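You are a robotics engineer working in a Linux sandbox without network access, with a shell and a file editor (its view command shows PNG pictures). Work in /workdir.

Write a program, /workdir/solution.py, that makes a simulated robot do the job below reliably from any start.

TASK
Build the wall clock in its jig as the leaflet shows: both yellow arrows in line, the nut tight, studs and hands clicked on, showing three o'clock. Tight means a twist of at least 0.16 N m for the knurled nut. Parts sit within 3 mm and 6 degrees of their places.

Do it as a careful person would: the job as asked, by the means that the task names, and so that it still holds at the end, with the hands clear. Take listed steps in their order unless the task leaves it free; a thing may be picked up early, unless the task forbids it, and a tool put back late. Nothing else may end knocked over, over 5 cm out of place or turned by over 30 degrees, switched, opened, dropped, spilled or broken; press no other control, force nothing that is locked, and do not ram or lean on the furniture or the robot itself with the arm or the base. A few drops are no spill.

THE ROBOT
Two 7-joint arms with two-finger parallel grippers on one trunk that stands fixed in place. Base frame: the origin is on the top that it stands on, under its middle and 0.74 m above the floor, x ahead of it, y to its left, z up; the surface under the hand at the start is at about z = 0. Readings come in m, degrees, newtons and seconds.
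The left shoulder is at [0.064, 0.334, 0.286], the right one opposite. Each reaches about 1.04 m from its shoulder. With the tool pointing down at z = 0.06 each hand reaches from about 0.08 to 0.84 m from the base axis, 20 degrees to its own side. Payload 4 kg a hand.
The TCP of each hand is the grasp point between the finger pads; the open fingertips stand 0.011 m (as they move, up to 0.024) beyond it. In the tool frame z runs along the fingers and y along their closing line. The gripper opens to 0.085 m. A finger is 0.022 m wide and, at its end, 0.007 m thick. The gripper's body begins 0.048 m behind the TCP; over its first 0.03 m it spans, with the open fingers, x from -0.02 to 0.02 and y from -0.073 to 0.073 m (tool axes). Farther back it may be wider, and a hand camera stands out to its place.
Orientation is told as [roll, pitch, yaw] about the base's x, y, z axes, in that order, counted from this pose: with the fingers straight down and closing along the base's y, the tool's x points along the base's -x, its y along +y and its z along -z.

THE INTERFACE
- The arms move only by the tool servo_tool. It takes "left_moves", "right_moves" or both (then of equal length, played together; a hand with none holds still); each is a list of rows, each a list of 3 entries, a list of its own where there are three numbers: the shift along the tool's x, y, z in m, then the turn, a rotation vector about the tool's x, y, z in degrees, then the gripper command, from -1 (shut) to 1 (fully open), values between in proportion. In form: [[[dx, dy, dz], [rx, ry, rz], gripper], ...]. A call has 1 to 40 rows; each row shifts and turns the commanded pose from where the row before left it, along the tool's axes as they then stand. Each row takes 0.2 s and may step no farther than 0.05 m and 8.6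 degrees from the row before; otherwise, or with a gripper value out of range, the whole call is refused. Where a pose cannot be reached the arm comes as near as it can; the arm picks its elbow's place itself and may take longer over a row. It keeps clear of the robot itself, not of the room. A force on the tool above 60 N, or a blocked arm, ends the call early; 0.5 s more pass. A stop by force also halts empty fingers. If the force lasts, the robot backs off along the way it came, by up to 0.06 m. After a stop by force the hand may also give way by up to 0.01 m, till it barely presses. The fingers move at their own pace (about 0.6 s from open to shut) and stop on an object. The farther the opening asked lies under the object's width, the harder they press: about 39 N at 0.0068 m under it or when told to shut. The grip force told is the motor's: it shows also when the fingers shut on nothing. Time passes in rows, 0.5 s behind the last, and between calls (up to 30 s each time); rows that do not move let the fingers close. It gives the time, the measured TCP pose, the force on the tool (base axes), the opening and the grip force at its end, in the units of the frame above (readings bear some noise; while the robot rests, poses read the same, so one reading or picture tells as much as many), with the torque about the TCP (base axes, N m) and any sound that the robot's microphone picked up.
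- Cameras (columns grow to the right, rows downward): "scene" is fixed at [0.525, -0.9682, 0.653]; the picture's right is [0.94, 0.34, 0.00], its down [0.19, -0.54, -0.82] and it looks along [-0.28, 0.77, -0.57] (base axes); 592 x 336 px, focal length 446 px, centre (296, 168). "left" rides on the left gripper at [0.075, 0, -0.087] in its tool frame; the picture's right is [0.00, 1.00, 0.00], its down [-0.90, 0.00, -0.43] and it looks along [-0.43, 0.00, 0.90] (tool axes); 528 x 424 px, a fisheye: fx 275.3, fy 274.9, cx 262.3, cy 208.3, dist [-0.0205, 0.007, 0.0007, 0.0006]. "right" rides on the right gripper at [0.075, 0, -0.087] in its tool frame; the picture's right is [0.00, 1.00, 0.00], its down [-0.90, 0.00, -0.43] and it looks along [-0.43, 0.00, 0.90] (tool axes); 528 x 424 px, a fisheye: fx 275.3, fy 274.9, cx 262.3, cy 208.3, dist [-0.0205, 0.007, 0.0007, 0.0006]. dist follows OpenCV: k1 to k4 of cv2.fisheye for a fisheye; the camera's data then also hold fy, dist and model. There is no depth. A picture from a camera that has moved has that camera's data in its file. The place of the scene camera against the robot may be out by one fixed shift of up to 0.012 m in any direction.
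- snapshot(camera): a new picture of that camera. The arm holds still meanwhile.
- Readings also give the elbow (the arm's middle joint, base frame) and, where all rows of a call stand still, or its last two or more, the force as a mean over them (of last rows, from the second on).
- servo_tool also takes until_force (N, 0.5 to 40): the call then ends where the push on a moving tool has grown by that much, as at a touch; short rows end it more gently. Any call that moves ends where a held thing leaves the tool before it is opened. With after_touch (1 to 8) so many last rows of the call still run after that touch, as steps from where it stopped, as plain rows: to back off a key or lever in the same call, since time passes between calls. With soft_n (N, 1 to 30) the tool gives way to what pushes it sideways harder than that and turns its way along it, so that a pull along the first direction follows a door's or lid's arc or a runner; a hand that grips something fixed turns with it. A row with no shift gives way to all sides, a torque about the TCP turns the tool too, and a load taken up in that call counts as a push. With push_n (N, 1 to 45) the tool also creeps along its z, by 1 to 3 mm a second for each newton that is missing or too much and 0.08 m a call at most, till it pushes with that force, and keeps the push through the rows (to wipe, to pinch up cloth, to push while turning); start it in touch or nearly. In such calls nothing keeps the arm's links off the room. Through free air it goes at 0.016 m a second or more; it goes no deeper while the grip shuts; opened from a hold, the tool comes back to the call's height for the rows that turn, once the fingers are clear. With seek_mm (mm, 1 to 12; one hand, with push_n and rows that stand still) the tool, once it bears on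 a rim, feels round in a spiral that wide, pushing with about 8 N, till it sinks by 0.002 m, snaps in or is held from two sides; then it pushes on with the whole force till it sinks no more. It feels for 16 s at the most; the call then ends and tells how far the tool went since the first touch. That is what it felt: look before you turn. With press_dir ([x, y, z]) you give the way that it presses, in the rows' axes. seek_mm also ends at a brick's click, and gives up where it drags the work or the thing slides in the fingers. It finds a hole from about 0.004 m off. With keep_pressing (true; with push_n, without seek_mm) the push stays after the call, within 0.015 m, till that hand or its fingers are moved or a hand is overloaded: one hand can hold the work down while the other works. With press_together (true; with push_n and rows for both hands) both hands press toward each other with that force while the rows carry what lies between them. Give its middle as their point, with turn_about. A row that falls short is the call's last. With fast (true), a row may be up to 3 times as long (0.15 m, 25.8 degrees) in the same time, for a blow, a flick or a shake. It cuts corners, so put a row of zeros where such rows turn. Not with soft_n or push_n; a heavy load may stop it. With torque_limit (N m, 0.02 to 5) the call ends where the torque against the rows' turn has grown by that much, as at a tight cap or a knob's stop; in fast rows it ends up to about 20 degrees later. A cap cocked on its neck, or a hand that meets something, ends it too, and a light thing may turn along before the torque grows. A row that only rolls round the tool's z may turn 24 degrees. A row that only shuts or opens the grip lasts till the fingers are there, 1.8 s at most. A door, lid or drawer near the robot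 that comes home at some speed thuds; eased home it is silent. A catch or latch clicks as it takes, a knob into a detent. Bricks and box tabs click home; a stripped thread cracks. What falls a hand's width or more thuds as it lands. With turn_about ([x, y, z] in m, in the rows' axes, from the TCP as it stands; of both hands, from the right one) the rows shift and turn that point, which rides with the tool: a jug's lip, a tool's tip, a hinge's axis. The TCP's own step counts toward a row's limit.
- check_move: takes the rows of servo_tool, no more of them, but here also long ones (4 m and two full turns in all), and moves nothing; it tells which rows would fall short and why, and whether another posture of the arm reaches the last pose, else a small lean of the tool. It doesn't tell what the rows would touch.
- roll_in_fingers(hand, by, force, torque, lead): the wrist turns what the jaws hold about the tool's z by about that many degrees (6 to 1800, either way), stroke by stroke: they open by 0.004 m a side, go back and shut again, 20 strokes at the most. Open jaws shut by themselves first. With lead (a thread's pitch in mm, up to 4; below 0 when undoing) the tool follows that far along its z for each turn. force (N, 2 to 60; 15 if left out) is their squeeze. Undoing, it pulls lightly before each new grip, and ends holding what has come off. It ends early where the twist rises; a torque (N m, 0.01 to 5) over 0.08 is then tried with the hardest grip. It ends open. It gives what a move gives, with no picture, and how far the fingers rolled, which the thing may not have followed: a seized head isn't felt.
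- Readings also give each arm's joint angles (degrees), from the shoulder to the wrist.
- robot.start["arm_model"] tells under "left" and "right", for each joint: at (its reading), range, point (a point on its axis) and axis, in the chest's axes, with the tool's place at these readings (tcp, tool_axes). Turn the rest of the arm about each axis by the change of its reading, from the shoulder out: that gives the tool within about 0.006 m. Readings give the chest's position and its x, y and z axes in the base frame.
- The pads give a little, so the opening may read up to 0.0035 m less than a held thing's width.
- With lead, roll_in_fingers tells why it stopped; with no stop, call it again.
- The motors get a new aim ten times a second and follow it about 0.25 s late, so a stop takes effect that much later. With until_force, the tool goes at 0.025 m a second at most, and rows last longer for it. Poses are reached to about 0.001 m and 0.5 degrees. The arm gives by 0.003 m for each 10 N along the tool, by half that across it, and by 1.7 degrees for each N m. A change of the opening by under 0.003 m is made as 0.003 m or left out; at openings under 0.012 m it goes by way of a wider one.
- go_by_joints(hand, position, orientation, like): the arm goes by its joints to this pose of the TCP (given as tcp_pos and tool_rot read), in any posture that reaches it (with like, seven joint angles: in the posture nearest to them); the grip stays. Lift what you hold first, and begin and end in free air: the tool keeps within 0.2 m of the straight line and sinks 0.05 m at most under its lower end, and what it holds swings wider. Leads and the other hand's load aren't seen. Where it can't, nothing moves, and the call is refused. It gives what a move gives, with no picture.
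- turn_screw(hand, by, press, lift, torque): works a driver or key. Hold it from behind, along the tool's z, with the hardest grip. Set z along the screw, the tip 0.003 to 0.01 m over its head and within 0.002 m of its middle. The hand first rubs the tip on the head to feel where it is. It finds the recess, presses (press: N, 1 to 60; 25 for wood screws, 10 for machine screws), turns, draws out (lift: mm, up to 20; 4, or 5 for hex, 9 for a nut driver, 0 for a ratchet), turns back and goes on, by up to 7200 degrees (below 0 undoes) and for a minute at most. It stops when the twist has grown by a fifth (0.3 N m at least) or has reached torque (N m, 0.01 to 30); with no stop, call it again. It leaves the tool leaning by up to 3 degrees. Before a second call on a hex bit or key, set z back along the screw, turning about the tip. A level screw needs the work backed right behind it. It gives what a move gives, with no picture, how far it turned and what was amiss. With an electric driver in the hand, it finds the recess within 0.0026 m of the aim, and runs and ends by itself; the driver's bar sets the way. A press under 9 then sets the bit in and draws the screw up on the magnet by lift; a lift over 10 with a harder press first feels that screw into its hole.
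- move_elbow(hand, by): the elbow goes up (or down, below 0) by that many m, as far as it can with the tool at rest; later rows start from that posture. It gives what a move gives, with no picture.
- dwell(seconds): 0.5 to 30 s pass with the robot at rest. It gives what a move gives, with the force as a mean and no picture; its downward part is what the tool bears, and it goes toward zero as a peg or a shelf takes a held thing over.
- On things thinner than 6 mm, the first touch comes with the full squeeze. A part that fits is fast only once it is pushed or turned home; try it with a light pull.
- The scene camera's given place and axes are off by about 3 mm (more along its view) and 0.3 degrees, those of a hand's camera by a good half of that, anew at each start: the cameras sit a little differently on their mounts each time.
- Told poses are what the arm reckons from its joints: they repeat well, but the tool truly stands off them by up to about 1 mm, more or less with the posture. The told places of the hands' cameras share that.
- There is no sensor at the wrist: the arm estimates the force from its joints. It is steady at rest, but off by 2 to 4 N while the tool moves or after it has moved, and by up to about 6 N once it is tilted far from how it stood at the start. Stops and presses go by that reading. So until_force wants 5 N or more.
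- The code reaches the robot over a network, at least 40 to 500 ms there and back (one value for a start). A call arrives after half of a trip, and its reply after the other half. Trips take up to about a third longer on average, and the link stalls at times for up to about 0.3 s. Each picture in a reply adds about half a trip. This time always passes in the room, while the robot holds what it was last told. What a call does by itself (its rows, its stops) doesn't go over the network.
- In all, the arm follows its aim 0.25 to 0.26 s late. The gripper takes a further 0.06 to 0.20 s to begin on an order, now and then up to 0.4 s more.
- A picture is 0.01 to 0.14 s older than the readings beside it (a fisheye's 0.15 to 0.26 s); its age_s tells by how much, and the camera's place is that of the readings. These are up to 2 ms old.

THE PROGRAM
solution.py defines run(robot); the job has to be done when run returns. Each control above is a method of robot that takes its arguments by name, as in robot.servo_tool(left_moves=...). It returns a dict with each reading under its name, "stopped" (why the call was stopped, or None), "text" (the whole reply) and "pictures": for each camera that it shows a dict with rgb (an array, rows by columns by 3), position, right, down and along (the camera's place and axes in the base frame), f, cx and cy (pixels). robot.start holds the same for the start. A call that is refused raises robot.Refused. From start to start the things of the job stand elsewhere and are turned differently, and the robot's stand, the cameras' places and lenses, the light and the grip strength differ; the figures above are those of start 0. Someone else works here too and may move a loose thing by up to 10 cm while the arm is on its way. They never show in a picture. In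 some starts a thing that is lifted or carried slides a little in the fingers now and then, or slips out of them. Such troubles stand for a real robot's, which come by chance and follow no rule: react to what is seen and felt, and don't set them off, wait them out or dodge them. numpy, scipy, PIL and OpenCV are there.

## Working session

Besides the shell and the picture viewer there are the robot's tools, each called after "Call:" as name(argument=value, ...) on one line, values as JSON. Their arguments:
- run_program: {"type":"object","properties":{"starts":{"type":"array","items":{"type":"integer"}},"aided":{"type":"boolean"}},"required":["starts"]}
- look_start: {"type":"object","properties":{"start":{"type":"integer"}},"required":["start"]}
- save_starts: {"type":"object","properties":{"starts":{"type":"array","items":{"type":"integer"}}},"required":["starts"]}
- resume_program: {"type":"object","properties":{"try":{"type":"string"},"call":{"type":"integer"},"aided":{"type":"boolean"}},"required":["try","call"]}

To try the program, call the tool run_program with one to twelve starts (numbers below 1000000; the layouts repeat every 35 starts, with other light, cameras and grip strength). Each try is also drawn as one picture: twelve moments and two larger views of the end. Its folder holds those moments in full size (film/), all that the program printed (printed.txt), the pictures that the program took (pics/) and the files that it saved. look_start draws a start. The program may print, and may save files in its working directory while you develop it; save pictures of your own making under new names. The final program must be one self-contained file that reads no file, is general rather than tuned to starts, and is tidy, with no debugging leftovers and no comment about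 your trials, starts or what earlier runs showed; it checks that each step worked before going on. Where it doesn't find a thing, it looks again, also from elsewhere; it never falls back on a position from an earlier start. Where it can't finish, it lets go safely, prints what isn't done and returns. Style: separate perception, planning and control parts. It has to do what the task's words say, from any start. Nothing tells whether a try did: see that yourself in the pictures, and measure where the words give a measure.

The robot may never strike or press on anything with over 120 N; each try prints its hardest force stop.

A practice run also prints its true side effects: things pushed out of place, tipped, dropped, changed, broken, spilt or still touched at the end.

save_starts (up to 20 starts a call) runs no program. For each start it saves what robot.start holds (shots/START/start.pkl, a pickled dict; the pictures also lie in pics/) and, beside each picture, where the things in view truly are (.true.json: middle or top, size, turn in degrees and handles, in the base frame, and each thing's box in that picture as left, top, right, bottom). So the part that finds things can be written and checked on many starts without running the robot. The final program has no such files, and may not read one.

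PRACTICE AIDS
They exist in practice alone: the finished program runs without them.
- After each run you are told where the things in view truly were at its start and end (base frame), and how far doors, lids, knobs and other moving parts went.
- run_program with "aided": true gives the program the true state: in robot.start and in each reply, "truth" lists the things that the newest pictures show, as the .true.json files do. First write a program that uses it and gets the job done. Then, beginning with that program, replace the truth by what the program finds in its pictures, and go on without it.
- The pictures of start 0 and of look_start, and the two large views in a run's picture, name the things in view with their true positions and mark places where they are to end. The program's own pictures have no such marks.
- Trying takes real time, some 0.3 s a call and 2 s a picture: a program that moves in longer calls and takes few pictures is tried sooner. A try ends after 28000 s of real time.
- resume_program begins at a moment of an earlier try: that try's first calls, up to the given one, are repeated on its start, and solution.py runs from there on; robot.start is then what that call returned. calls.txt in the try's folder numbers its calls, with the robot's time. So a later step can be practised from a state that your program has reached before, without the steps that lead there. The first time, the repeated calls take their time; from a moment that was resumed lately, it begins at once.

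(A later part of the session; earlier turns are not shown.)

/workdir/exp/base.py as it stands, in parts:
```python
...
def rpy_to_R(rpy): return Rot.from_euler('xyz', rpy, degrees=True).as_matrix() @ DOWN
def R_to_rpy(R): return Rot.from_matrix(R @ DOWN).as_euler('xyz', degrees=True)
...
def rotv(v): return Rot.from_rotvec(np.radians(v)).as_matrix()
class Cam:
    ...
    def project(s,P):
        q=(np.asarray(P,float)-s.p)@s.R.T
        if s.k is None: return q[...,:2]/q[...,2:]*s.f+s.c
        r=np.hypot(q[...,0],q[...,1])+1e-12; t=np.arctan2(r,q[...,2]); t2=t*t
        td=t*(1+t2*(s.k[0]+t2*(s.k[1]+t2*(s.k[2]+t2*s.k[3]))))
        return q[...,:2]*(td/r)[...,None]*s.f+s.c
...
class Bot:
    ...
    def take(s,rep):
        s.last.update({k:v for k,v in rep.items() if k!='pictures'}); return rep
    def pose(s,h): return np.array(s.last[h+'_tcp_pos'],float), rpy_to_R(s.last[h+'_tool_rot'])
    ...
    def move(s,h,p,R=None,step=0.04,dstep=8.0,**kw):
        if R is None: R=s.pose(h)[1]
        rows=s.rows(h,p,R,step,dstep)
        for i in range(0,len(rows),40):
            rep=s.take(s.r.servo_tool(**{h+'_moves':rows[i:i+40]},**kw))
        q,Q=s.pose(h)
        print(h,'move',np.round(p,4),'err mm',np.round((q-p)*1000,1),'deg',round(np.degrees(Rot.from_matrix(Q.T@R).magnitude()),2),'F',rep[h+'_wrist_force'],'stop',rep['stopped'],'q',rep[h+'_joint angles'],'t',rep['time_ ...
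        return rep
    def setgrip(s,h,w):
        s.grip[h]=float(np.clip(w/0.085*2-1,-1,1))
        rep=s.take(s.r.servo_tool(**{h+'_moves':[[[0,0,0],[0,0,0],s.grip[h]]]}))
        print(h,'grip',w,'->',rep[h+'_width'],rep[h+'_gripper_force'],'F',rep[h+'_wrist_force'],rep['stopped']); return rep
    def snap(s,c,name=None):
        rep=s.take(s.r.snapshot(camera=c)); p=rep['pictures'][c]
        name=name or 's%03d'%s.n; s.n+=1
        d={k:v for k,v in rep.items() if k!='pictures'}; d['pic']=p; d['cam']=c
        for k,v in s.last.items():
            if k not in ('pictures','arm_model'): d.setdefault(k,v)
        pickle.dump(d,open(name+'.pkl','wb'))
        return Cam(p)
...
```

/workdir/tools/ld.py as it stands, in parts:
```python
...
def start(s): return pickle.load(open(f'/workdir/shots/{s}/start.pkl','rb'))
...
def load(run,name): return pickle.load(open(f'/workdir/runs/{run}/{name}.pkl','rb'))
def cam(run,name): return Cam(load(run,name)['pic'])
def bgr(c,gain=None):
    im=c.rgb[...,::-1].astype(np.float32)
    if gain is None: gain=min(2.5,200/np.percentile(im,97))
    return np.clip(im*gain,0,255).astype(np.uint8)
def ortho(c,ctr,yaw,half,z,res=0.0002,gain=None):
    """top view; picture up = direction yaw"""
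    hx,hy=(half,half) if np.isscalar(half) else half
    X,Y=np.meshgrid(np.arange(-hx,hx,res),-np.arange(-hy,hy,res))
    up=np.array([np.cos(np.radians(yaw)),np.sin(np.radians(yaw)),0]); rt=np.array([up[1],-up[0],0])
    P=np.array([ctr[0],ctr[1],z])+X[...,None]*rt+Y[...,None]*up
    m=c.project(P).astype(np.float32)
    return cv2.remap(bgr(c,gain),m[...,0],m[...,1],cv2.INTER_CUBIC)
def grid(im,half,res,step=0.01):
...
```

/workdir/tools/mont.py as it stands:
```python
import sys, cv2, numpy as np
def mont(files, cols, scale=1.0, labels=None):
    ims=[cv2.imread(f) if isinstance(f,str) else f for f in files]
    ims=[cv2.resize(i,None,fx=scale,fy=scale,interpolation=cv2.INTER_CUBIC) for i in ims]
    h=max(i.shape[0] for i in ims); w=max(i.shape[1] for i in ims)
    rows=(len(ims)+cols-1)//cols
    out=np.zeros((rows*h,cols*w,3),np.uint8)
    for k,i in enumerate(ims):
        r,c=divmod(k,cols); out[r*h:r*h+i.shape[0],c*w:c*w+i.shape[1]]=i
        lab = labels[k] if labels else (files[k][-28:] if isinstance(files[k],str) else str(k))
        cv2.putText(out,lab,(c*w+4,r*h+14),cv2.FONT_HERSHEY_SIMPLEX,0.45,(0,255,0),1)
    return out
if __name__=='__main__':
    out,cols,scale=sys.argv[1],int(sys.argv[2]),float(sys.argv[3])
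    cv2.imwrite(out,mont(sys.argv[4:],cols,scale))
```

View /workdir/v/a.png

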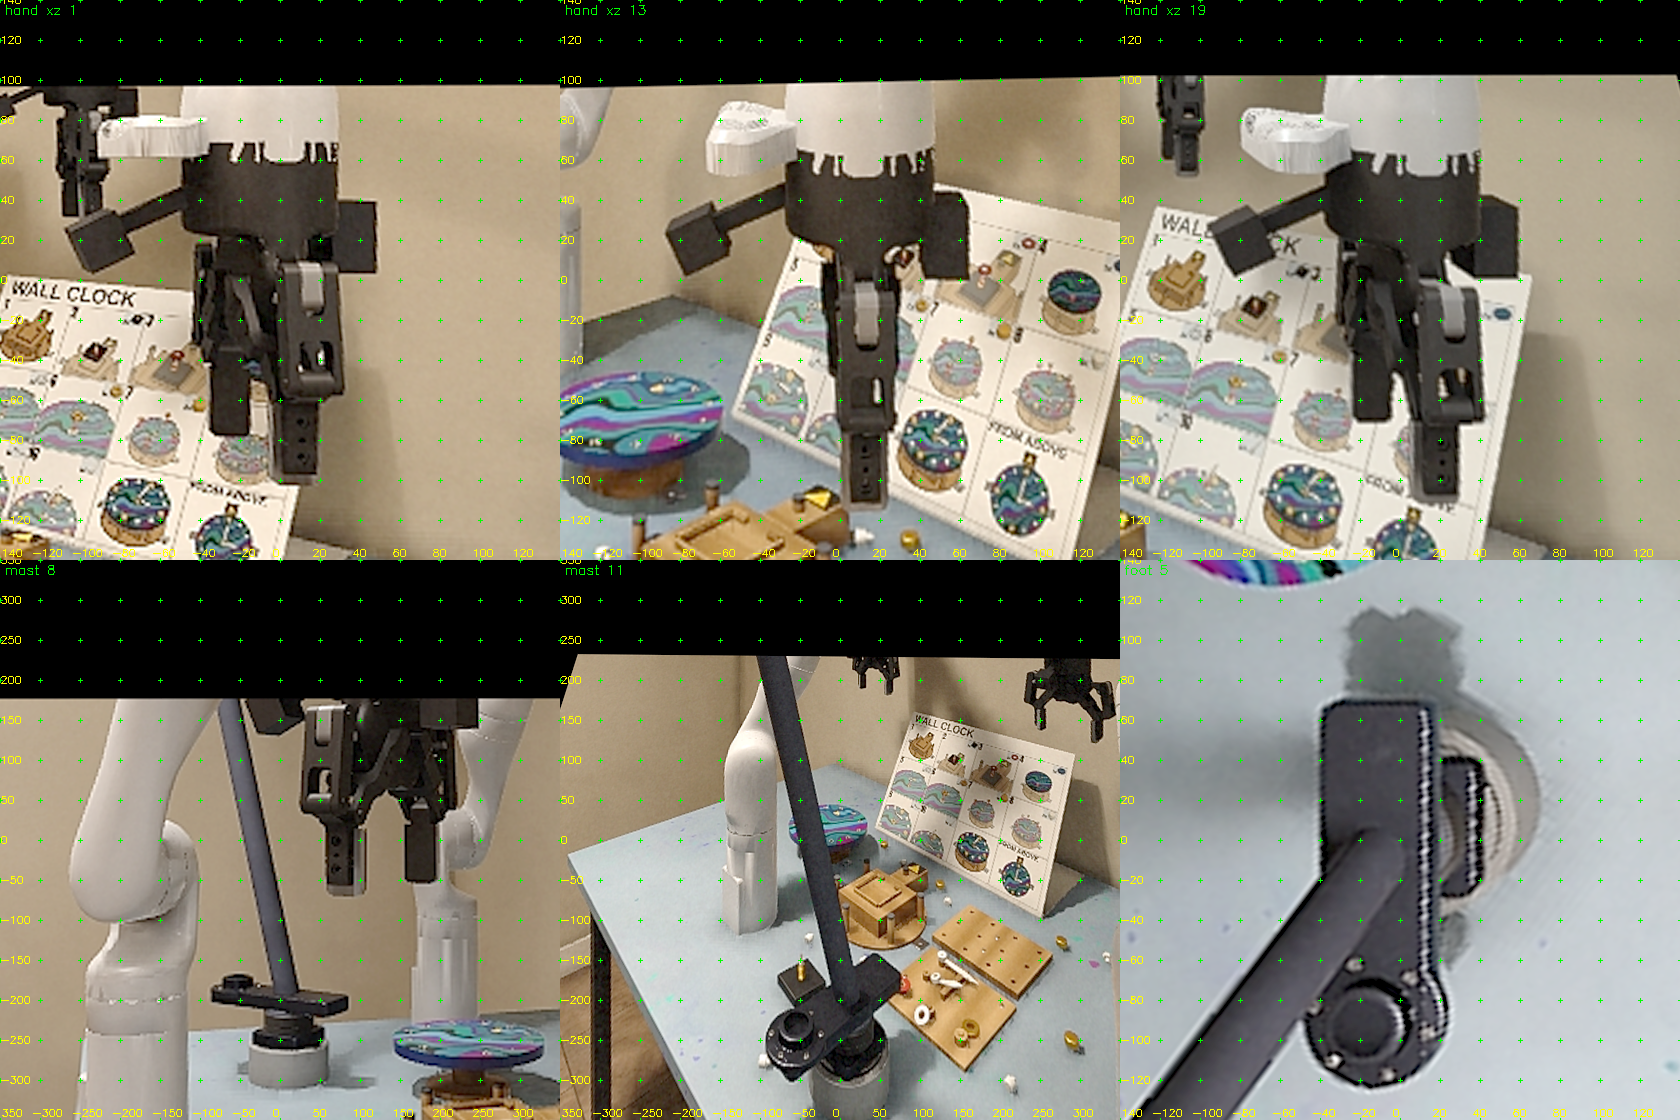

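```bash
cd /workdir
cat > exp/kin.py <<'E'
def skew(a): return np.array([[0,-a[2],a[1]],[a[2],0,-a[0]],[-a[1],a[0],0]])
class Kin:
    def __init__(s,start,h):
        m=start['arm_model'][h]; c=np.array(start['chest position']); A=np.array(start['chest axes']).T
        s.q0=np.array(m['at']); s.lim=np.array(m['range']); s.pt=np.array(m['point'])@A.T+c; s.ax=np.array(m['axis'])@A.T
        s.ax/=np.linalg.norm(s.ax,axis=1,keepdims=True)
        s.tcp=A@np.array(m['tcp'])+c; R=A@np.array(m['tool_axes']).T; u,_,vt=np.linalg.svd(R); s.R=u@vt
        s.K=np.array([skew(a) for a in s.ax])
    def fk(s,q):
        R=np.eye(3); t=np.zeros(3); pts=[]; axs=[]
        for i,a in enumerate(np.radians(np.asarray(q)-s.q0)):
            pts.append(R@s.pt[i]+t); axs.append(R@s.ax[i])
            Q=np.eye(3)+np.sin(a)*s.K[i]+(1-np.cos(a))*s.K[i]@s.K[i]
            t=t+R@(s.pt[i]-Q@s.pt[i]); R=R@Q
        return R@s.tcp+t,R@s.R,np.array(pts),np.array(axs)
    def ik(s,p,R,q,free=(0,1,3,4,5,6)):
        q=np.array(q,float); free=list(free)
        for _ in range(60):
            t,Q,pts,axs=s.fk(q)
            e=np.r_[p-t,0.3*Rot.from_matrix(R@Q.T).as_rotvec()]
            if np.linalg.norm(e)<1e-5: break
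            J=np.vstack([np.cross(axs,t-pts).T,0.3*axs.T])[:,free]
            d=np.degrees(J.T@np.linalg.solve(J@J.T+1e-4*np.eye(6),e)); d*=min(1,20/np.abs(d).max())
            q[free]+=d
        q=(q+180)%360-180
        return q,np.linalg.norm(e)<1e-3 and (q>s.lim[:,0]+2).all() and (q<s.lim[:,1]-2).all()
    def solve(s,p,R,q3s=(0,15,-15,30,-30,50,-50,70,-70)):
        p=np.asarray(p,float); w=p-R[:,2]*0.31
        az=np.degrees(np.arctan2(w[1]-s.pt[0][1],w[0]-s.pt[0][0]))*np.sign(s.ax[0][2])
        for q3 in q3s:
            for q7 in (0,120,-120):
                q,ok=s.ik(p,R,[az,30,q3,100,0,50,q7])
                if ok and abs(q[6])<168: return q
def goj(b,h,p,R,q=None,**kw):
    k=Kin(b.r.start,h) if 'arm_model' in b.r.start else KIN[h]
    if q is None: q=k.solve(p,R,**kw)
    t0=time.time(); s0=b.last['time_s']
    rep=b.take(b.r.go_by_joints(hand=h,position=[float(x) for x in p],orientation=R_to_rpy(R).tolist(),like=[float(x) for x in q]))
    P,Q=b.pose(h)
    print(h,'goj',np.round(p,3),'err',np.round((P-p)*1000,1),'want',np.round(q),'got',rep[h+'_joint angles'],'fkerr',np.round((k.fk(rep[h+'_joint angles'])[0]-P)*1000,1),'sim %.1f real %.1f'%(rep['time_s']-s0,time.time()-t0),rep['stopped'])
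    return rep
E
cat > exp/e3.py <<'E'
def run(robot):
    T=time.time()
    b=Bot(robot); h='right'
    goj(b,'left',[0.33,0.25,0.38],rpy_to_R([0,0,60]))
    rep=goj(b,h,[0.50,-0.205,0.20],rpy_to_R([0,0,60])); print(rep['text'][-300:])
    k=0
    for z,yaw,w in ((0.075,60,0.085),(0.075,150,0.05),(0.075,240,0.025),(0.075,320,0.085),(0.13,240,0.012),(0.13,60,0.085)):
        goj(b,h,[0.50,-0.205,z],rpy_to_R([0,0,yaw])); b.setgrip(h,w); t0=time.time(); b.snap(h,'cal%d'%k); k+=1; print('snap real',time.time()-t0)
    goj(b,h,[0.50,-0.45,0.10],rpy_to_R([0,0,100]))
    R=rpy_to_R([0,0,100])
    for tg in ([0.5,-0.45,0.05],[0.503,-0.45,0.05],[0.503,-0.453,0.04]):
        for i in range(4): t0=time.time(); b.move(h,tg,R)
    print('real per move',time.time()-t0)
    for i in range(3):
        rep=b.take(robot.servo_tool(right_moves=[[[0,0,0],[0,0,0],1.0]])); print('zero',rep['right_tcp_pos'],rep['right_tool_rot'])
    for i in range(6):
        rep=b.take(robot.servo_tool(right_moves=[[[0.0002,0,0],[0,0,0],1.0]])); print('0.2mm',rep['right_tcp_pos'],rep['right_tool_rot'])
    for w in (0.085,0.06,0.03,0.02,0.012,0.0):
        b.move(h,[0.5,-0.45,0.032],R); b.setgrip(h,w); b.snap(h,'fing%d'%(w*1000))
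        rep=b.move(h,[0.5,-0.45,0.0],R,step=0.002,until_force=6); print(rep['right_tcp_pos'])
        rep=b.take(robot.dwell(seconds=0.5)); print('dwell',rep['right_tcp_pos'],rep['right_wrist_force'])
    print(rep['text'][-200:])
    b.move(h,[0.5,-0.45,0.1],R)
    print('total real',time.time()-T)
E
cat exp/base.py exp/kin.py exp/e3.py > solution.py
```

```text
(no output)
```

Call:
run_program(starts=[0], aided=true)

```text
start 0: the program ran to its end; ended at 106 s after 73 calls; force stops 0; side effects: none; picture: runs/006_start0/film.png
truly, at the start (base frame, m): clock movement middle [0.059, -0.157, 0.026], turned -17.0 degrees; rubber washer middle [0.356, -0.302, 0.019], turned -45.0 degrees; poured disc middle [0.214, 0.066, 0.057], turned -20.0 degrees; steel washer middle [0.392, -0.339, 0.019], turned -45.0 degrees; knurled nut middle [0.467, -0.342, 0.012], turned 41.0 degrees; hour hand middle [0.408, -0.296, 0.022], turned -51.0 degrees; minute hand middle [0.471, -0.287, 0.018], turned -135.0 degrees; gold hour stud middle [0.26, -0.408, 0.008], turned -149.0 degrees; white hour stud middle [0.216, -0.215, 0.006], turned -86.0 degrees; white hour stud middle [0.629, -0.381, 0.006], turned 169.0 degrees; gold hour stud middle [0.204, -0.339, 0.008], turned 172.0 degrees; white hour stud middle [0.434, -0.006, 0.006], turned 36.0 degrees; white hour stud middle [0.321, -0.37, 0.006], turned -72.0 degrees; gold hour stud middle [0.687, -0.23, 0.008], turned -142.0 degrees; white hour stud middle [0.691, -0.112, 0.006], turned 11.0 degrees; white hour stud middle [0.574, -0.308, 0.006], turned -75.0 degrees
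truly, at the end (base frame, m): clock movement middle [0.059, -0.157, 0.026], turned -17.0 degrees; rubber washer middle [0.356, -0.302, 0.019], turned -45.0 degrees; poured disc middle [0.214, 0.066, 0.057], turned -20.0 degrees; steel washer middle [0.392, -0.339, 0.019], turned -45.0 degrees; knurled nut middle [0.467, -0.342, 0.012], turned 41.0 degrees; hour hand middle [0.408, -0.296, 0.022], turned -51.0 degrees; minute hand middle [0.471, -0.287, 0.018], turned -135.0 degrees; gold hour stud middle [0.26, -0.408, 0.008], turned -149.0 degrees; white hour stud middle [0.216, -0.215, 0.006], turned -86.0 degrees; white hour stud middle [0.629, -0.381, 0.006], turned 169.0 degrees; gold hour stud middle [0.204, -0.339, 0.008], turned 172.0 degrees; white hour stud middle [0.434, -0.006, 0.006], turned 36.0 degrees; white hour stud middle [0.321, -0.37, 0.006], turned -72.0 degrees; gold hour stud middle [0.687, -0.23, 0.008], turned -142.0 degrees; white hour stud middle [0.691, -0.112, 0.006], turned 11.0 degrees; white hour stud middle [0.574, -0.308, 0.006], turned -75.0 degrees
[ 0.5  -0.45  0.  ] err mm [ 0.2 -0.3 22.7] deg 0.14 F [0.8, -1.5, 0.6] stop stopped in row 8 (right hand): the force on the tool changed by as much as was asked; the commanded pose now lies on the row's line, as far along as the tool got q [-14.5, 42.6, 1.3, 104.4, -1.5, 33.1, -63.2] t 87.7
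[0.5002, -0.4503, 0.0227]
dwell [0.5003, -0.4504, 0.0227] [0.9, -1.7, 0.3]
right move [ 0.5   -0.45   0.032] err mm [-0.7  0.2  0. ] deg 0.14 F [2.3, -2.0, -0.1] stop None q [-14.4, 41.4, 1.4, 104.4, -1.5, 34.2, -63.2] t 89.7
right grip 0.02 -> 0.0204 0.0 F [2.4, -2.1, -0.1] None
right move [ 0.5  -0.45  0.  ] err mm [-0.4  0.6 23.4] deg 0.14 F [1.9, -2.7, 1.6] stop stopped in row 7 (right hand): the force on the tool changed by as much as was asked; the commanded pose now lies on the row's line, as far along as the tool got q [-14.3, 42.4, 1.5, 104.5, -1.6, 33.1, -63.1] t 93.1
[0.4996, -0.4494, 0.0234]
dwell [0.4997, -0.4494, 0.0234] [1.9, -2.5, 1.3]
right move [ 0.5   -0.45   0.032] err mm [-0.7 -0.4 -0.4] deg 0.42 F [1.0, -2.2, 1.2] stop None q [-15.0, 41.6, 1.1, 104.0, -1.9, 34.7, -62.6] t 95.1
right grip 0.012 -> 0.0123 0.0 F [1.0, -2.3, 1.1] None
right move [ 0.5  -0.45  0.  ] err mm [ 0.5 -0.3 23.6] deg 0.42 F [1.2, -0.4, 2.3] stop stopped in row 7 (right hand): the force on the tool changed by as much as was asked; the commanded pose now lies on the row's line, as far along as the tool got q [-14.8, 42.6, 1.2, 104.1, -2.0, 33.6, -62.5] t 98.5
[0.5005, -0.4503, 0.0236]
dwell [0.5005, -0.4504, 0.0236] [1.4, -0.4, 2.3]
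right move [ 0.5   -0.45   0.032] err mm [-1.   0.4 -0.4] deg 0.41 F [0.7, -0.7, -1.5] stop None q [-14.1, 41.4, 1.8, 104.5, -1.9, 34.0, -63.3] t 100.5
right grip 0.0 -> 0.0 28.3 F [0.7, -0.7, -1.2] None
right move [ 0.5  -0.45  0.  ] err mm [-0.7  0.3 23. ] deg 0.41 F [-1.3, -0.7, 0.2] stop stopped in row 7 (right hand): the force on the tool changed by as much as was asked; the commanded pose now lies on the row's line, as far along as the tool got q [-14.1, 42.4, 1.8, 104.6, -2.1, 33.0, -63.1] t 104.0
[0.4993, -0.4497, 0.023]
dwell [0.4993, -0.4498, 0.023] [-1.1, -0.9, -0.2]
t_joint angles: [-14.1, 42.4, 1.8, 104.6, -2.1, 32.9, -63.1]
right_elbow: [0.3339, -0.404, 0.596]
chest position: [0.0, -0.0001, 0.2859]
chest axes: [[1.0, 0.0, 0.0], [0.0, 1.0, 0.0], [0.0, 0.0, 1.0]]
right move [ 0.5  -0.45  0.1 ] err mm [0.4 0.3 0.3] deg 0.17 F [-0.7, -2.4, -0.1] stop None q [-13.6, 34.0, 2.6, 101.6, -1.9, 44.3, -62.8] t 106.2
total real 105.66903805732727
```

```bash
cd /workdir; cat runs/006_start0/printed.txt | cut -c1-230 | sed 's/ q \[.*\] t/ t/' | head -75
```

```text
left goj [0.33 0.25 0.38] err [-0.3  0.3 -0.1] want [ 16.  -4.   0.  97.  -0.  87. 104.] got [22.2, -4.8, 5.4, 97.6, 0.4, 87.0, 103.3] fkerr [-0.2 -0.2  0.5] sim 2.9 real 2.8 None
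right goj [ 0.5   -0.205  0.2  ] err [ 0.4 -0.6  0.7] want [  16.   26.    0.   94.   -0.   60. -136.] got [17.5, 26.0, 3.0, 93.3, -1.7, 61.0, -134.0] fkerr [ 0.1 -0.5 -0. ] sim 2.8 real 2.6 None
: [1.7, -4.0, 0.8]
right_moment: [0.34, 0.25, -0.11]
right_width: 0.0852
right_gripper_force: 0.1
right_joint angles: [17.5, 26.0, 3.0, 93.3, -1.7, 61.0, -134.0]
right_elbow: [0.2379, -0.28, 0.664]
chest position: [0.0, -0.0001, 0.2859]
chest axes: [[1.0, 0.0, 0.0], [0.0, 1.0, 0.0], [0.0, 0.0, 1.0]]
right goj [ 0.5   -0.205  0.075] err [-0.1 -0.7  0.1] want [  16.   37.    0.  102.   -0.   41. -136.] got [17.0, 36.7, 2.2, 102.6, -2.3, 40.7, -133.5] fkerr [-0.2  0.   0.2] sim 2.6 real 2.7 None
right grip 0.085 -> 0.0852 0.1 F [0.2, -2.4, 0.4] None
snap real 1.430943250656128
right goj [ 0.5   -0.205  0.075] err [-0.3 -0.1  0. ] want [ 16.  37.   0. 102.  -0.  41. -46.] got [16.0, 36.9, 0.3, 102.3, -0.1, 41.0, -45.7] fkerr [-0.1  0.1 -0.1] sim 5.5 real 4.5 None
right grip 0.05 -> 0.0501 0.0 F [-0.9, -2.2, -0.4] None
snap real 1.559107780456543
right goj [ 0.5   -0.205  0.075] err [-0.2  0.   0. ] want [ 16.  37.   0. 102.  -0.  41.  44.] got [15.4, 36.8, -0.6, 102.4, 0.8, 40.7, 43.5] fkerr [0.6 0.  0.5] sim 5.6 real 4.5 None
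right grip 0.025 -> 0.0252 0.1 F [1.2, -2.8, -0.1] None
snap real 1.6078948974609375
right goj [ 0.5   -0.205  0.075] err [0.  0.2 0.2] want [ 16.  37.   0. 102.  -0.  41. 124.] got [15.8, 36.8, 0.0, 102.5, 0.1, 40.6, 124.3] fkerr [-0.1  0.1 -0.2] sim 5.2 real 3.8 None
right grip 0.085 -> 0.0852 0.0 F [0.5, -2.1, 0.9] None
snap real 1.5444271564483643
right goj [ 0.5   -0.205  0.13 ] err [ 0.3  0.  -0.4] want [16. 31.  0. 99. -0. 49. 44.] got [16.9, 31.4, 1.7, 99.4, -1.0, 49.2, 45.1] fkerr [-0.2 -0.3  0.4] sim 5.2 real 3.5 None
right grip 0.012 -> 0.0123 0.2 F [0.9, -1.5, 0.2] None
snap real 1.4147679805755615
right goj [ 0.5   -0.205  0.13 ] err [0.4 0.3 0.7] want [  16.   31.    0.   99.   -0.   49. -136.] got [17.4, 31.3, 2.6, 99.5, -1.9, 49.2, -133.8] fkerr [-0.6 -0.6 -0.3] sim 10.1 real 7.4 None
right grip 0.085 -> 0.0852 0.0 F [-0.6, -3.1, 0.3] None
snap real 1.363783359527588
right goj [ 0.5  -0.45  0.1 ] err [ 0.1 -0.3  0.1] want [-15.  34.   0. 101.  -0.  44. -65.] got [-15.5, 34.2, 0.1, 101.2, -0.2, 44.8, -64.4] fkerr [-0.2 -0.6  0.5] sim 4.6 real 3.5 None
right move [ 0.5  -0.45  0.05] err mm [-0.1  0.5 -0.1] deg 0.17 F [1.0, -1.5, 0.5] stop None t 53.2
right move [ 0.5  -0.45  0.05] err mm [ 0.1 -0.6  0.3] deg 0.3 F [1.0, -1.3, 0.3] stop None t 54.0
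right move [ 0.5  -0.45  0.05] err mm [ 0.5 -0.4  0.4] deg 0.47 F [1.3, -2.3, 0.7] stop None t 54.9
right move [ 0.5  -0.45  0.05] err mm [-0.8  0.8 -0.8] deg 0.33 F [0.8, -1.6, 0.3] stop None t 55.8
right move [ 0.503 -0.45   0.05 ] err mm [ 1.  -0.2  0.5] deg 0.3 F [1.4, -2.3, 0.6] stop None t 56.6
right move [ 0.503 -0.45   0.05 ] err mm [-1.   0.4 -1.4] deg 0.3 F [1.5, -1.5, -0.7] stop None t 57.5
right move [ 0.503 -0.45   0.05 ] err mm [ 0.7 -0.6  1.1] deg 0.25 F [2.2, 0.0, 0.3] stop None t 58.4
right move [ 0.503 -0.45   0.05 ] err mm [ 0.1  0.4 -0.1] deg 0.37 F [2.0, -1.6, 1.4] stop None t 59.2
right move [ 0.503 -0.453  0.04 ] err mm [-0.4  0.1  0.8] deg 0.52 F [1.6, -1.5, -0.2] stop None t 60.1
right move [ 0.503 -0.453  0.04 ] err mm [ 0.3 -0.6 -0.3] deg 0.41 F [0.4, -0.8, 1.2] stop None t 60.9
right move [ 0.503 -0.453  0.04 ] err mm [ 0.   0.3 -0.5] deg 0.37 F [1.0, -0.1, -0.1] stop None t 61.8
right move [ 0.503 -0.453  0.04 ] err mm [-0.6  0.2  0.6] deg 0.33 F [2.2, -1.1, -0.4] stop None t 62.7
real per move 0.7220604419708252
zero [0.5025, -0.4531, 0.0408] [-0.3, 0.1, 99.9]
zero [0.5024, -0.453, 0.0407] [-0.3, 0.1, 99.9]
zero [0.5024, -0.4531, 0.0407] [-0.3, 0.1, 99.9]
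0.2mm [0.5024, -0.4531, 0.0407] [-0.3, 0.1, 99.9]
0.2mm [0.5024, -0.4531, 0.0407] [-0.3, 0.1, 99.9]
0.2mm [0.503, -0.4539, 0.0406] [-0.3, 0.1, 99.9]
0.2mm [0.5029, -0.4538, 0.0405] [-0.3, 0.1, 99.9]
0.2mm [0.503, -0.4538, 0.0406] [-0.3, 0.1, 99.9]
0.2mm [0.503, -0.4538, 0.0406] [-0.3, 0.1, 99.9]
right move [ 0.5   -0.45   0.032] err mm [ 0.  -0.1 -0.8] deg 0.37 F [0.0, -1.1, 0.2] stop None t 71.3
right grip 0.085 -> 0.0852 0.0 F [0.1, -1.2, 0.1] None
right move [ 0.5  -0.45  0.  ] err mm [ 0.3 -0.5 10.2] deg 0.3 F [0.2, -2.2, 0.8] stop stopped in row 14 (right hand): the force on the tool changed by as much as was asked; the commanded pose now lies on the row's line, as far al
[0.5003, -0.4505, 0.0102]
dwell [0.5004, -0.4504, 0.0102] [0.3, -2.2, 0.7]
right move [ 0.5   -0.45   0.032] err mm [-0.9  0.3 -0.3] deg 0.51 F [0.0, -1.8, 0.6] stop None t 77.9
right grip 0.06 -> 0.0603 0.1 F [0.5, -1.7, 0.6] None
right move [ 0.5  -0.45  0.  ] err mm [-0.5 -0.1 18.1] deg 0.37 F [-1.2, -1.6, 0.6] stop stopped in row 10 (right hand): the force on the tool changed by as much as was asked; the commanded pose now lies on the row's line, as far 
[0.4995, -0.4501, 0.0181]
dwell [0.4997, -0.4501, 0.0181] [0.7, -2.1, -0.9]
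right move [ 0.5   -0.45   0.032] err mm [-0.9 -0.1 -0.3] deg 0.47 F [1.3, -3.1, 0.3] stop None t 84.0
right grip 0.03 -> 0.0303 0.0 F [1.4, -3.0, 0.4] None
right move [ 0.5  -0.45  0.  ] err mm [ 0.2 -0.3 22.7] deg 0.14 F [0.8, -1.5, 0.6] stop stopped in row 8 (right hand): the force on the tool changed by as much as was asked; the commanded pose now lies on the row's line, as far al
[0.5002, -0.4503, 0.0227]
dwell [0.5003, -0.4504, 0.0227] [0.9, -1.7, 0.3]
right move [ 0.5   -0.45   0.032] err mm [-0.7  0.2  0. ] deg 0.14 F [2.3, -2.0, -0.1] stop None t 89.7
right grip 0.02 -> 0.0204 0.0 F [2.4, -2.1, -0.1] None
right move [ 0.5  -0.45  0.  ] err mm [-0.4  0.6 23.4] deg 0.14 F [1.9, -2.7, 1.6] stop stopped in row 7 (right hand): the force on the tool changed by as much as was asked; the commanded pose now lies on the row's line, as far al
[0.4996, -0.4494, 0.0234]
dwell [0.4997, -0.4494, 0.0234] [1.9, -2.5, 1.3]
right move [ 0.5   -0.45   0.032] err mm [-0.7 -0.4 -0.4] deg 0.42 F [1.0, -2.2, 1.2] stop None t 95.1
right grip 0.012 -> 0.0123 0.0 F [1.0, -2.3, 1.1] None
right move [ 0.5  -0.45  0.  ] err mm [ 0.5 -0.3 23.6] deg 0.42 F [1.2, -0.4, 2.3] stop stopped in row 7 (right hand): the force on the tool changed by as much as was asked; the commanded pose now lies on the row's line, as far al
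[0.5005, -0.4503, 0.0236]
```

```bash
cd /workdir
cat > /tmp/a.py <<'E'
import sys,re; sys.path.insert(0,'/workdir/tools')
from ld import *
exec(open('/workdir/exp/kin.py').read())
K=Kin(start(0),'right')
L=[l for l in open('/workdir/runs/005_start0/printed.txt') if l.startswith('right move')]
Q=[np.array(eval(re.search(r' q (\[.*\])',l).group(1))) for l in L]
def sim(q,p1,R1,W,n=30):
    p0,R0,_,_=K.fk(q); rv=Rot.from_matrix(R0.T@R1).as_rotvec(); q=q.copy()
    for i in range(1,n+1):
        p=p0+(p1-p0)*i/n; R=R0@Rot.from_rotvec(rv*i/n).as_matrix()
        for _ in range(2):
            t,Qm,pts,axs=K.fk(q); e=np.r_[p-t,Rot.from_matrix(R@Qm.T).as_rotvec()]
            J=np.vstack([np.cross(axs,t-pts).T,axs.T])
            q+=np.degrees(W*(J.T@np.linalg.solve((J*W)@J.T+1e-7*np.eye(6),e)))
    return q
for a,b in zip(Q[:-1],Q[1:]):
    p,R,_,_=K.fk(b); q=sim(a,p,R,np.ones(7))
    print(np.round(a[2]),'->',np.round(b),'pred',np.round(q[2]))
E
python3 /tmp/a.py
```

```text
16.0 -> [  19.   34.   13.  111.   -1.   44. -142.] pred 12.0
13.0 -> [  9.  26.  -5. 129.  30.  23. -86.] pred -5.0
-5.0 -> [-42.  36. -49. 129.  49.  25.   1.] pred -49.0
-49.0 -> [-49.  58. -72. 112.  52.  60.  74.] pred -72.0
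-72.0 -> [-15.  44. -72. 120.  48.  53.  37.] pred -71.0
-72.0 -> [ -0.  26. -49. 126.  35.  36. -28.] pred -49.0
-49.0 -> [  28.   23.  -20.  120.   21.   40. -108.] pred -21.0
-20.0 -> [  44.   25.    7.  114.   -3.   46. -170.] pred 1.0
7.0 -> [  32.    6.    0.  144.  -23.   12. -145.] pred -4.0
0.0 -> [ 111.   12.   43.  133.  -15.   19. -177.] pred 9.0
43.0 -> [  91.   40.   35.   86.  -18.   75. -153.] pred 32.0
35.0 -> [  77.    2.   36.  127.   -1.   51. -101.] pred 37.0
36.0 -> [  10.   27.  -83.  145.   44.   41. -175.] pred 21.0
-83.0 -> [   9.   32.  -86.  145.   47.   44. -175.] pred -84.0
-86.0 -> [  12.   34.  -87.  145.   50.   46. -173.] pred -86.0
-87.0 -> [ -60.   48. -119.  134.   42.   78.  -80.] pred -132.0
-119.0 -> [-59.  73. -90. 141.  79.  77. -63.] pred -91.0
-90.0 -> [ -54.   65.  -82.  140.   78.   66. -154.] pred -82.0
-82.0 -> [ -89.   90.  -95.  125.   59.   84. -108.] pred -89.0
-95.0 -> [ -66.   54. -101.  115.   53.   84. -140.] pred -101.0
-101.0 -> [ -78.   68.  -85.  131.   68.   44. -165.] pred -89.0
-85.0 -> [ -48.   47.  -90.  110.   49.   77. -148.] pred -92.0
-90.0 -> [ -10.   60.  -65.   96.   63.   76. -163.] pred -66.0
```

```bash
cd /workdir; cat > /tmp/b.py <<'E'
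import sys; sys.path.insert(0,'/workdir/tools')
from ld import *
r='006_start0'
ims=[grid(ortho(cam(r,k),(0.5,-0.205),45,(0.09,0.08),0.012,0.00035),(0.09,0.08),0.00035) for k in ('cal0','cal3')]
for k in ('fing85','fing30','fing12'):
    c=cam(r,k); im=bgr(c); im=(255*(im/255.)**0.6).astype(np.uint8)
    x0={'fing85':95}.get(k,180)
    ims.append(cv2.resize(im[215:365,x0:x0+170],None,fx=3,fy=3,interpolation=cv2.INTER_CUBIC))
cv2.imwrite('v/a.png',mont(ims,3))
E
python3 /tmp/b.py
```

```text
(no output)
```

View /workdir/v/a.png

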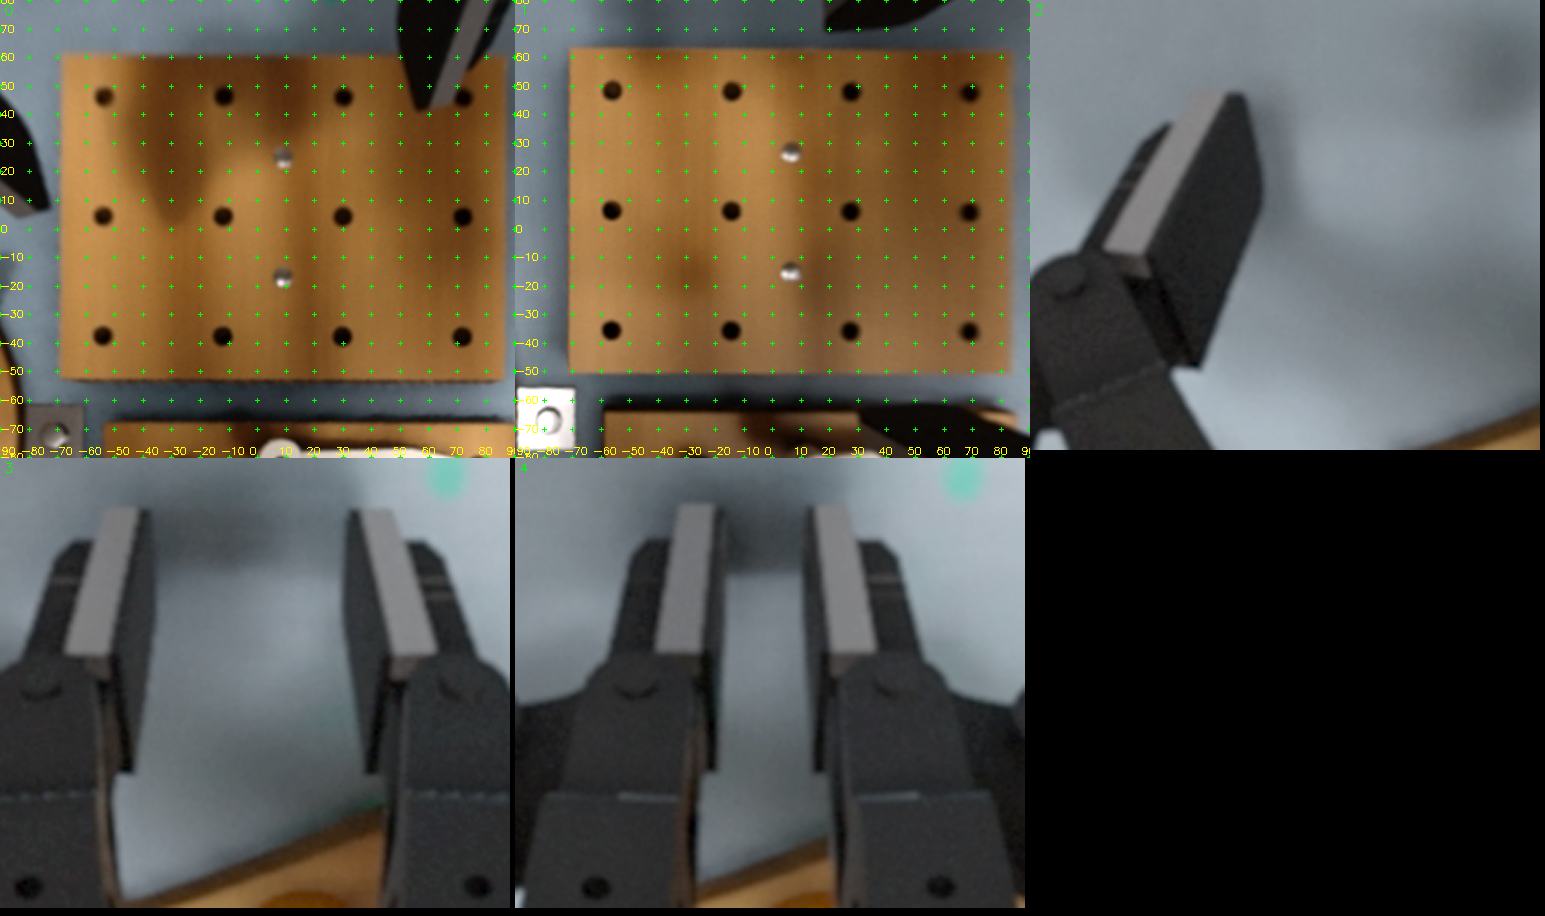

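```bash
cd /workdir; mkdir -p src
cat > src/10_geometry.py <<'E'
"""Builds the wall clock in its jig, in the order of the leaflet.

Parts of the program:
  geometry    poses and convex solids
  models      shapes of the parts, the fixtures and the robot's hand
  perception  cameras, outline fitting, finding things in pictures
  planning    arm kinematics, clearance, choice of grasps and routes
  control     moving the arms and feeling for contact
  the job     the leaflet's steps, each one checked and repeated if need be
"""
import itertools

import cv2
import numpy as np
from scipy.optimize import least_squares
from scipy.spatial.transform import Rotation

MM = 0.001
X, Y, Z = np.eye(3)


# ======================================================================================
# Geometry
# ======================================================================================

def unit(v):
    v = np.asarray(v, float)
    return v / (np.linalg.norm(v, axis=-1, keepdims=True) + 1e-12)


def wrap(degrees):
    return (degrees + 180.0) % 360.0 - 180.0


def heading(v):
    return float(np.degrees(np.arctan2(v[1], v[0])))


def direction(degrees):
    return np.array([np.cos(np.radians(degrees)), np.sin(np.radians(degrees)), 0.0])


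def angle_between(a, b):
    return float(np.degrees(np.arccos(np.clip(unit(a) @ unit(b), -1.0, 1.0))))


def turn(axis, degrees):
    return Rotation.from_rotvec(unit(axis) * degrees, degrees=True).as_matrix()


def turn_vector(rotation):
    """Rotation vector in degrees."""
    return Rotation.from_matrix(rotation).as_rotvec(degrees=True)


def shortest_turn(a, b):
    """The smallest rotation that takes direction a to direction b."""
    axis = np.cross(unit(a), unit(b))
    if np.linalg.norm(axis) < 1e-9:
        axis = np.cross(a, X if abs(unit(a)[0]) < 0.9 else Y)
    return turn(axis, angle_between(a, b))


def orthonormal(matrix):
    u, _, vt = np.linalg.svd(matrix)
    return u @ vt


class Pose:
    """A rigid placement: position p and rotation R (its columns are the axes)."""

    def __init__(self, p=(0.0, 0.0, 0.0), R=None):
        self.p = np.array(p, float)
        self.R = np.eye(3) if R is None else np.array(R, float)

    @staticmethod
    def level(p, yaw):
        return Pose(p, turn(Z, yaw))

    def __matmul__(self, other):
        return Pose(self.p + self.R @ other.p, self.R @ other.R)

    def inverse(self):
        return Pose(-self.R.T @ self.p, self.R.T)

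    def apply(self, points):
        return np.asarray(points, float) @ self.R.T + self.p

    def local(self, points):
        return (np.asarray(points, float) - self.p) @ self.R

    def shifted(self, offset):
        return Pose(self.p + offset, self.R)

    def raised(self, height):
        return self.shifted(Z * height)

    def turned(self, rotation, about=None):
        about = self.p if about is None else about
        return Pose(about + rotation @ (self.p - about), rotation @ self.R)

    def toward(self, other, share):
        """The pose that lies this share of the straight way to another."""
        swing = Rotation.from_rotvec(turn_vector(other.R @ self.R.T) * share, degrees=True)
        return Pose(self.p + (other.p - self.p) * share, swing.as_matrix() @ self.R)

    def gap(self, other):
        """Distance (m) and angle (degrees) to another pose."""
        return (float(np.linalg.norm(other.p - self.p)),
                float(np.linalg.norm(turn_vector(other.R @ self.R.T))))

    @property
    def axis(self):
        return self.R[:, 2]

    @property
    def yaw(self):
        return heading(self.R[:, 0])

    @property
    def tilt(self):
        return angle_between(self.axis, Z)


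class Prism:
    """A convex polygon (anticlockwise, in mm) drawn out from height low to high (mm)."""

    def __init__(self, corners, low, high, tone=None):
        self.corners = np.array(corners, float) * MM
        self.low, self.high, self.tone = low * MM, high * MM, tone
        self.sides = np.roll(self.corners, -1, 0) - self.corners
        self.normals = unit(self.sides[:, ::-1] * [1.0, -1.0])
        self.offsets = (self.normals * self.corners).sum(1)
        self.planes = np.vstack([np.c_[self.normals, np.zeros(len(self.normals))], Z, -Z])
        self.levels = np.r_[self.offsets, self.high, -self.low]

    def vertices(self):
        return np.vstack([np.c_[self.corners, np.full(len(self.corners), z)] for z in (self.low, self.high)])

    def distance(self, points):
        """Distance of points from the surface, below zero inside."""
        side = (points[..., :2] @ self.normals.T - self.offsets).max(-1)
        cap = np.maximum(points[..., 2] - self.high, self.low - points[..., 2])
        return np.where((side > 0) & (cap > 0), np.hypot(side, cap), np.maximum(side, cap))

    def crossing(self, eye, points, grow=0.0):
        """Where the lines from the eye through the points enter and leave (the points lie at 1)."""
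        room = self.levels + grow - self.planes @ eye
        rate = (points - eye) @ self.planes.T
        at = room / np.where(np.abs(rate) < 1e-12, 1e-12, rate)
        return np.where(rate < 0, at, 0.0).max(1), np.where(rate >= 0, at, np.inf).min(1)


def box(x, y, z, tone=None):
    return Prism([(x[0], y[0]), (x[1], y[0]), (x[1], y[1]), (x[0], y[1])], z[0], z[1], tone)


def circle(radius, centre=(0.0, 0.0), sides=24):
    angles = np.arange(sides) * 2 * np.pi / sides
    return np.c_[np.cos(angles), np.sin(angles)] * radius / np.cos(np.pi / sides) + centre


def cylinder(radius, z, centre=(0.0, 0.0), tone=None, sides=24):
    return Prism(circle(radius, centre, sides), z[0], z[1], tone)


def spaced_along(starts, ends, spacing):
    """Evenly spaced points on segments: the points, their tangents and their segments' numbers."""
    counts = np.maximum(1, np.round(np.linalg.norm(ends - starts, axis=1) / spacing)).astype(int)
    owner = np.repeat(np.arange(len(starts)), counts)
    share = (np.arange(counts.sum()) - np.repeat(np.cumsum(counts) - counts, counts) + 0.5) / counts[owner]
    return starts[owner] + (ends - starts)[owner] * share[:, None], unit(ends - starts)[owner], owner


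class Shape:
    """Solids and flat marks (polygon in mm, height in mm, +1 or -1 for the side it faces)."""

    def __init__(self, solids, marks=(), spacing=1.5, creases=False):
        self.solids, self.creases = list(solids), creases
        points, tangents, faces, owners = [], [], [], []

        def add(starts, ends, first, second, owner):
            spots, along, segment = spaced_along(starts, ends, spacing * MM)
            points.append(spots)
            tangents.append(along)
            faces.append(np.stack([first[segment], second[segment]], 1))
            owners.append(np.full(len(spots), owner))

        for number, solid in enumerate(self.solids):
            count = len(solid.corners)
            bottom, top = solid.vertices().reshape(2, count, 3)
            side, up = solid.planes[:count], np.tile(Z, (count, 1))
            add(top, np.roll(top, -1, 0), up, side, number)
            add(np.roll(bottom, -1, 0), bottom, -up, side, number)
            add(top, bottom, side, np.roll(side, 1, 0), number)
        for polygon, height, facing in marks:
            ring = np.c_[polygon, np.full(len(polygon), height)][::facing] * MM
            up = np.tile(Z * facing, (len(ring), 1))
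            add(ring, np.roll(ring, -1, 0), up, -up, -1)
        self.points, self.tangents = np.vstack(points), np.vstack(tangents)
        self.faces, self.owners = np.vstack(faces), np.concatenate(owners)
        self.sharp = (self.faces[:, 0] * self.faces[:, 1]).sum(1) < 0.5

    def vertices(self):
        return np.vstack([solid.vertices() for solid in self.solids])

    def distance(self, points):
        return np.min([solid.distance(points) for solid in self.solids], 0)

    def hides(self, eye, points, grow=0.0):
        hidden = np.zeros(len(points), bool)
        for solid in self.solids:
            enter, leave = solid.crossing(eye, points, grow)
            hidden |= (enter < leave) & (enter < 1.0)
        return hidden

    def outline(self, eye):
        """Edge points seen from the eye, with tangents that keep the shape on their left."""
        first, second = (np.einsum("ijk,ik->ij", self.faces, eye - self.points) > 0).T
        seen = np.where(self.owners < 0, first, first != second)
        if self.creases:
            seen |= first & second & self.sharp
        index = np.flatnonzero(seen)
        points, owners = self.points[index], self.owners[index]
        keep = np.ones(len(index), bool)
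        tones = np.array([solid.tone for solid in self.solids] + [None], object)[owners]
        for number, solid in enumerate(self.solids):
            enter, leave = solid.crossing(eye, points, 0.05 * MM)
            alike = (tones == solid.tone) & (solid.tone is not None)
            keep &= ~((owners != number) & (enter < leave) & ((enter < 0.997) | alike))
        index = index[keep]
        return self.points[index], self.tangents[index] * np.where(first[index], 1.0, -1.0)[:, None]
E
cat > /tmp/cal.py <<'E'
import sys; sys.path.insert(0,'/workdir/tools')
from ld import *
from scipy.optimize import least_squares
r='006_start0'
D=[load(r,'cal%d'%i) for i in range(6)]
C0=np.array([[0,1,0],[-0.903,0,-0.4297],[-0.4297,0,0.903]])
for d in D:
    c=Cam(d['pic']); R=rpy_to_R(d['right_tool_rot']); print(np.round((c.p-d['right_tcp_pos'])@R*1000,2), np.round(Rot.from_matrix((c.R@R)@np.linalg.inv(C0)).as_rotvec(degrees=True),2))
def holes(x,y,yaw,z,p=0.042):
    a=np.radians(yaw); u=np.array([np.cos(a),np.sin(a),0]); v=np.array([-u[1],u[0],0])
    return np.array([[x,y,z]+u*i*p+v*(j-1.5)*p for i in(-1,0,1) for j in range(4)])
H=holes(0.509,-0.2065,45,0.012); obs=[]
for k,d in enumerate(D):
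    c=Cam(d['pic']); g=cv2.GaussianBlur(c.rgb[...,0].astype(np.float32),(0,0),0.7)
    for i,P in enumerate(H):
        u=c.project(P); x,y=np.round(u).astype(int)
        if not(12<x<515 and 12<y<410): continue
        w=g[y-11:y+12,x-11:x+12]; bd=np.r_[w[0],w[-1],w[:,0],w[:,-1]]
        if bd.min()<0.55*np.median(bd) or w.min()>0.4*bd.min(): continue
        m=np.clip((0.7*bd.min()-w)/(0.7*bd.min()-w.min())*3,0,1); yy,xx=np.mgrid[-11:12,-11:12]
        obs.append((k,i,x+(m*xx).sum()/m.sum(),y+(m*yy).sum()/m.sum()))
print(len(obs))
def fix(d,x):
    c=Cam(d['pic']); T=c.R.T@C0
    c.p=c.p+T@x[:3]*1e-3; c.R=rotv(x[3:6])@c.R; return c
def res(x):
    cs=[fix(d,x) for d in D]; H=holes(x[6],x[7],x[8],x[9],x[10])
    return np.r_[np.concatenate([cs[k].project(H[i])-(u,v) for k,i,u,v in obs])/0.2,x[:3]/2,x[3:6]/0.2,(x[9]-0.012)/0.0005]
s=least_squares(res,[0,0,0,0,0,0,0.509,-0.2065,45,0.012,0.042],x_scale='jac',loss='soft_l1')
print(np.round(s.x,4),'rms px',np.sqrt(np.mean(s.fun[:-7]**2))*0.2); print(np.round(np.sqrt(np.diag(np.linalg.inv(s.jac.T@s.jac))),4))
e=s.fun[:-7].reshape(-1,2)*0.2
for k in range(6): print(k,np.round(e[[o[0]==k for o in obs]].mean(0),2),np.round(e[[o[0]==k for o in obs]].std(0),2))
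E
python3 /tmp/cal.py
```

```text
[ 74.85   0.53 -87.46] [ 0.03 -0.07 -0.02]
[ 74.93  -0.25 -87.4 ] [0.1  0.02 0.05]
[ 75.14  -0.09 -87.43] [0.03 0.1  0.03]
[ 75.45   0.16 -87.33] [-0.01 -0.01 -0.  ]
[ 74.86  -0.32 -87.23] [-0.02  0.05  0.01]
[ 75.13   0.45 -87.23] [ 0.09 -0.05  0.05]
59
[-7.86500e-01 -5.66800e-01 -7.08000e-01  2.67800e-01 -1.66600e-01
 -4.77000e-02  5.10500e-01 -2.06600e-01  4.47825e+01  1.20000e-02
  4.22000e-02] rms px 0.16524099632304526
[3.093e-01 3.224e-01 6.120e-01 5.630e-02 1.045e-01 1.958e-01 0.000e+00
 0.000e+00 2.187e-01 5.000e-04 1.000e-04]
0 [-0.16  0.04] [0.17 0.18]
1 [0.14 0.05] [0.08 0.14]
2 [-0.01 -0.21] [0.12 0.07]
3 [0.05 0.05] [0.09 0.12]
4 [-0.08  0.2 ] [0.07 0.1 ]
5 [ 0.1  -0.12] [0.08 0.11]
```

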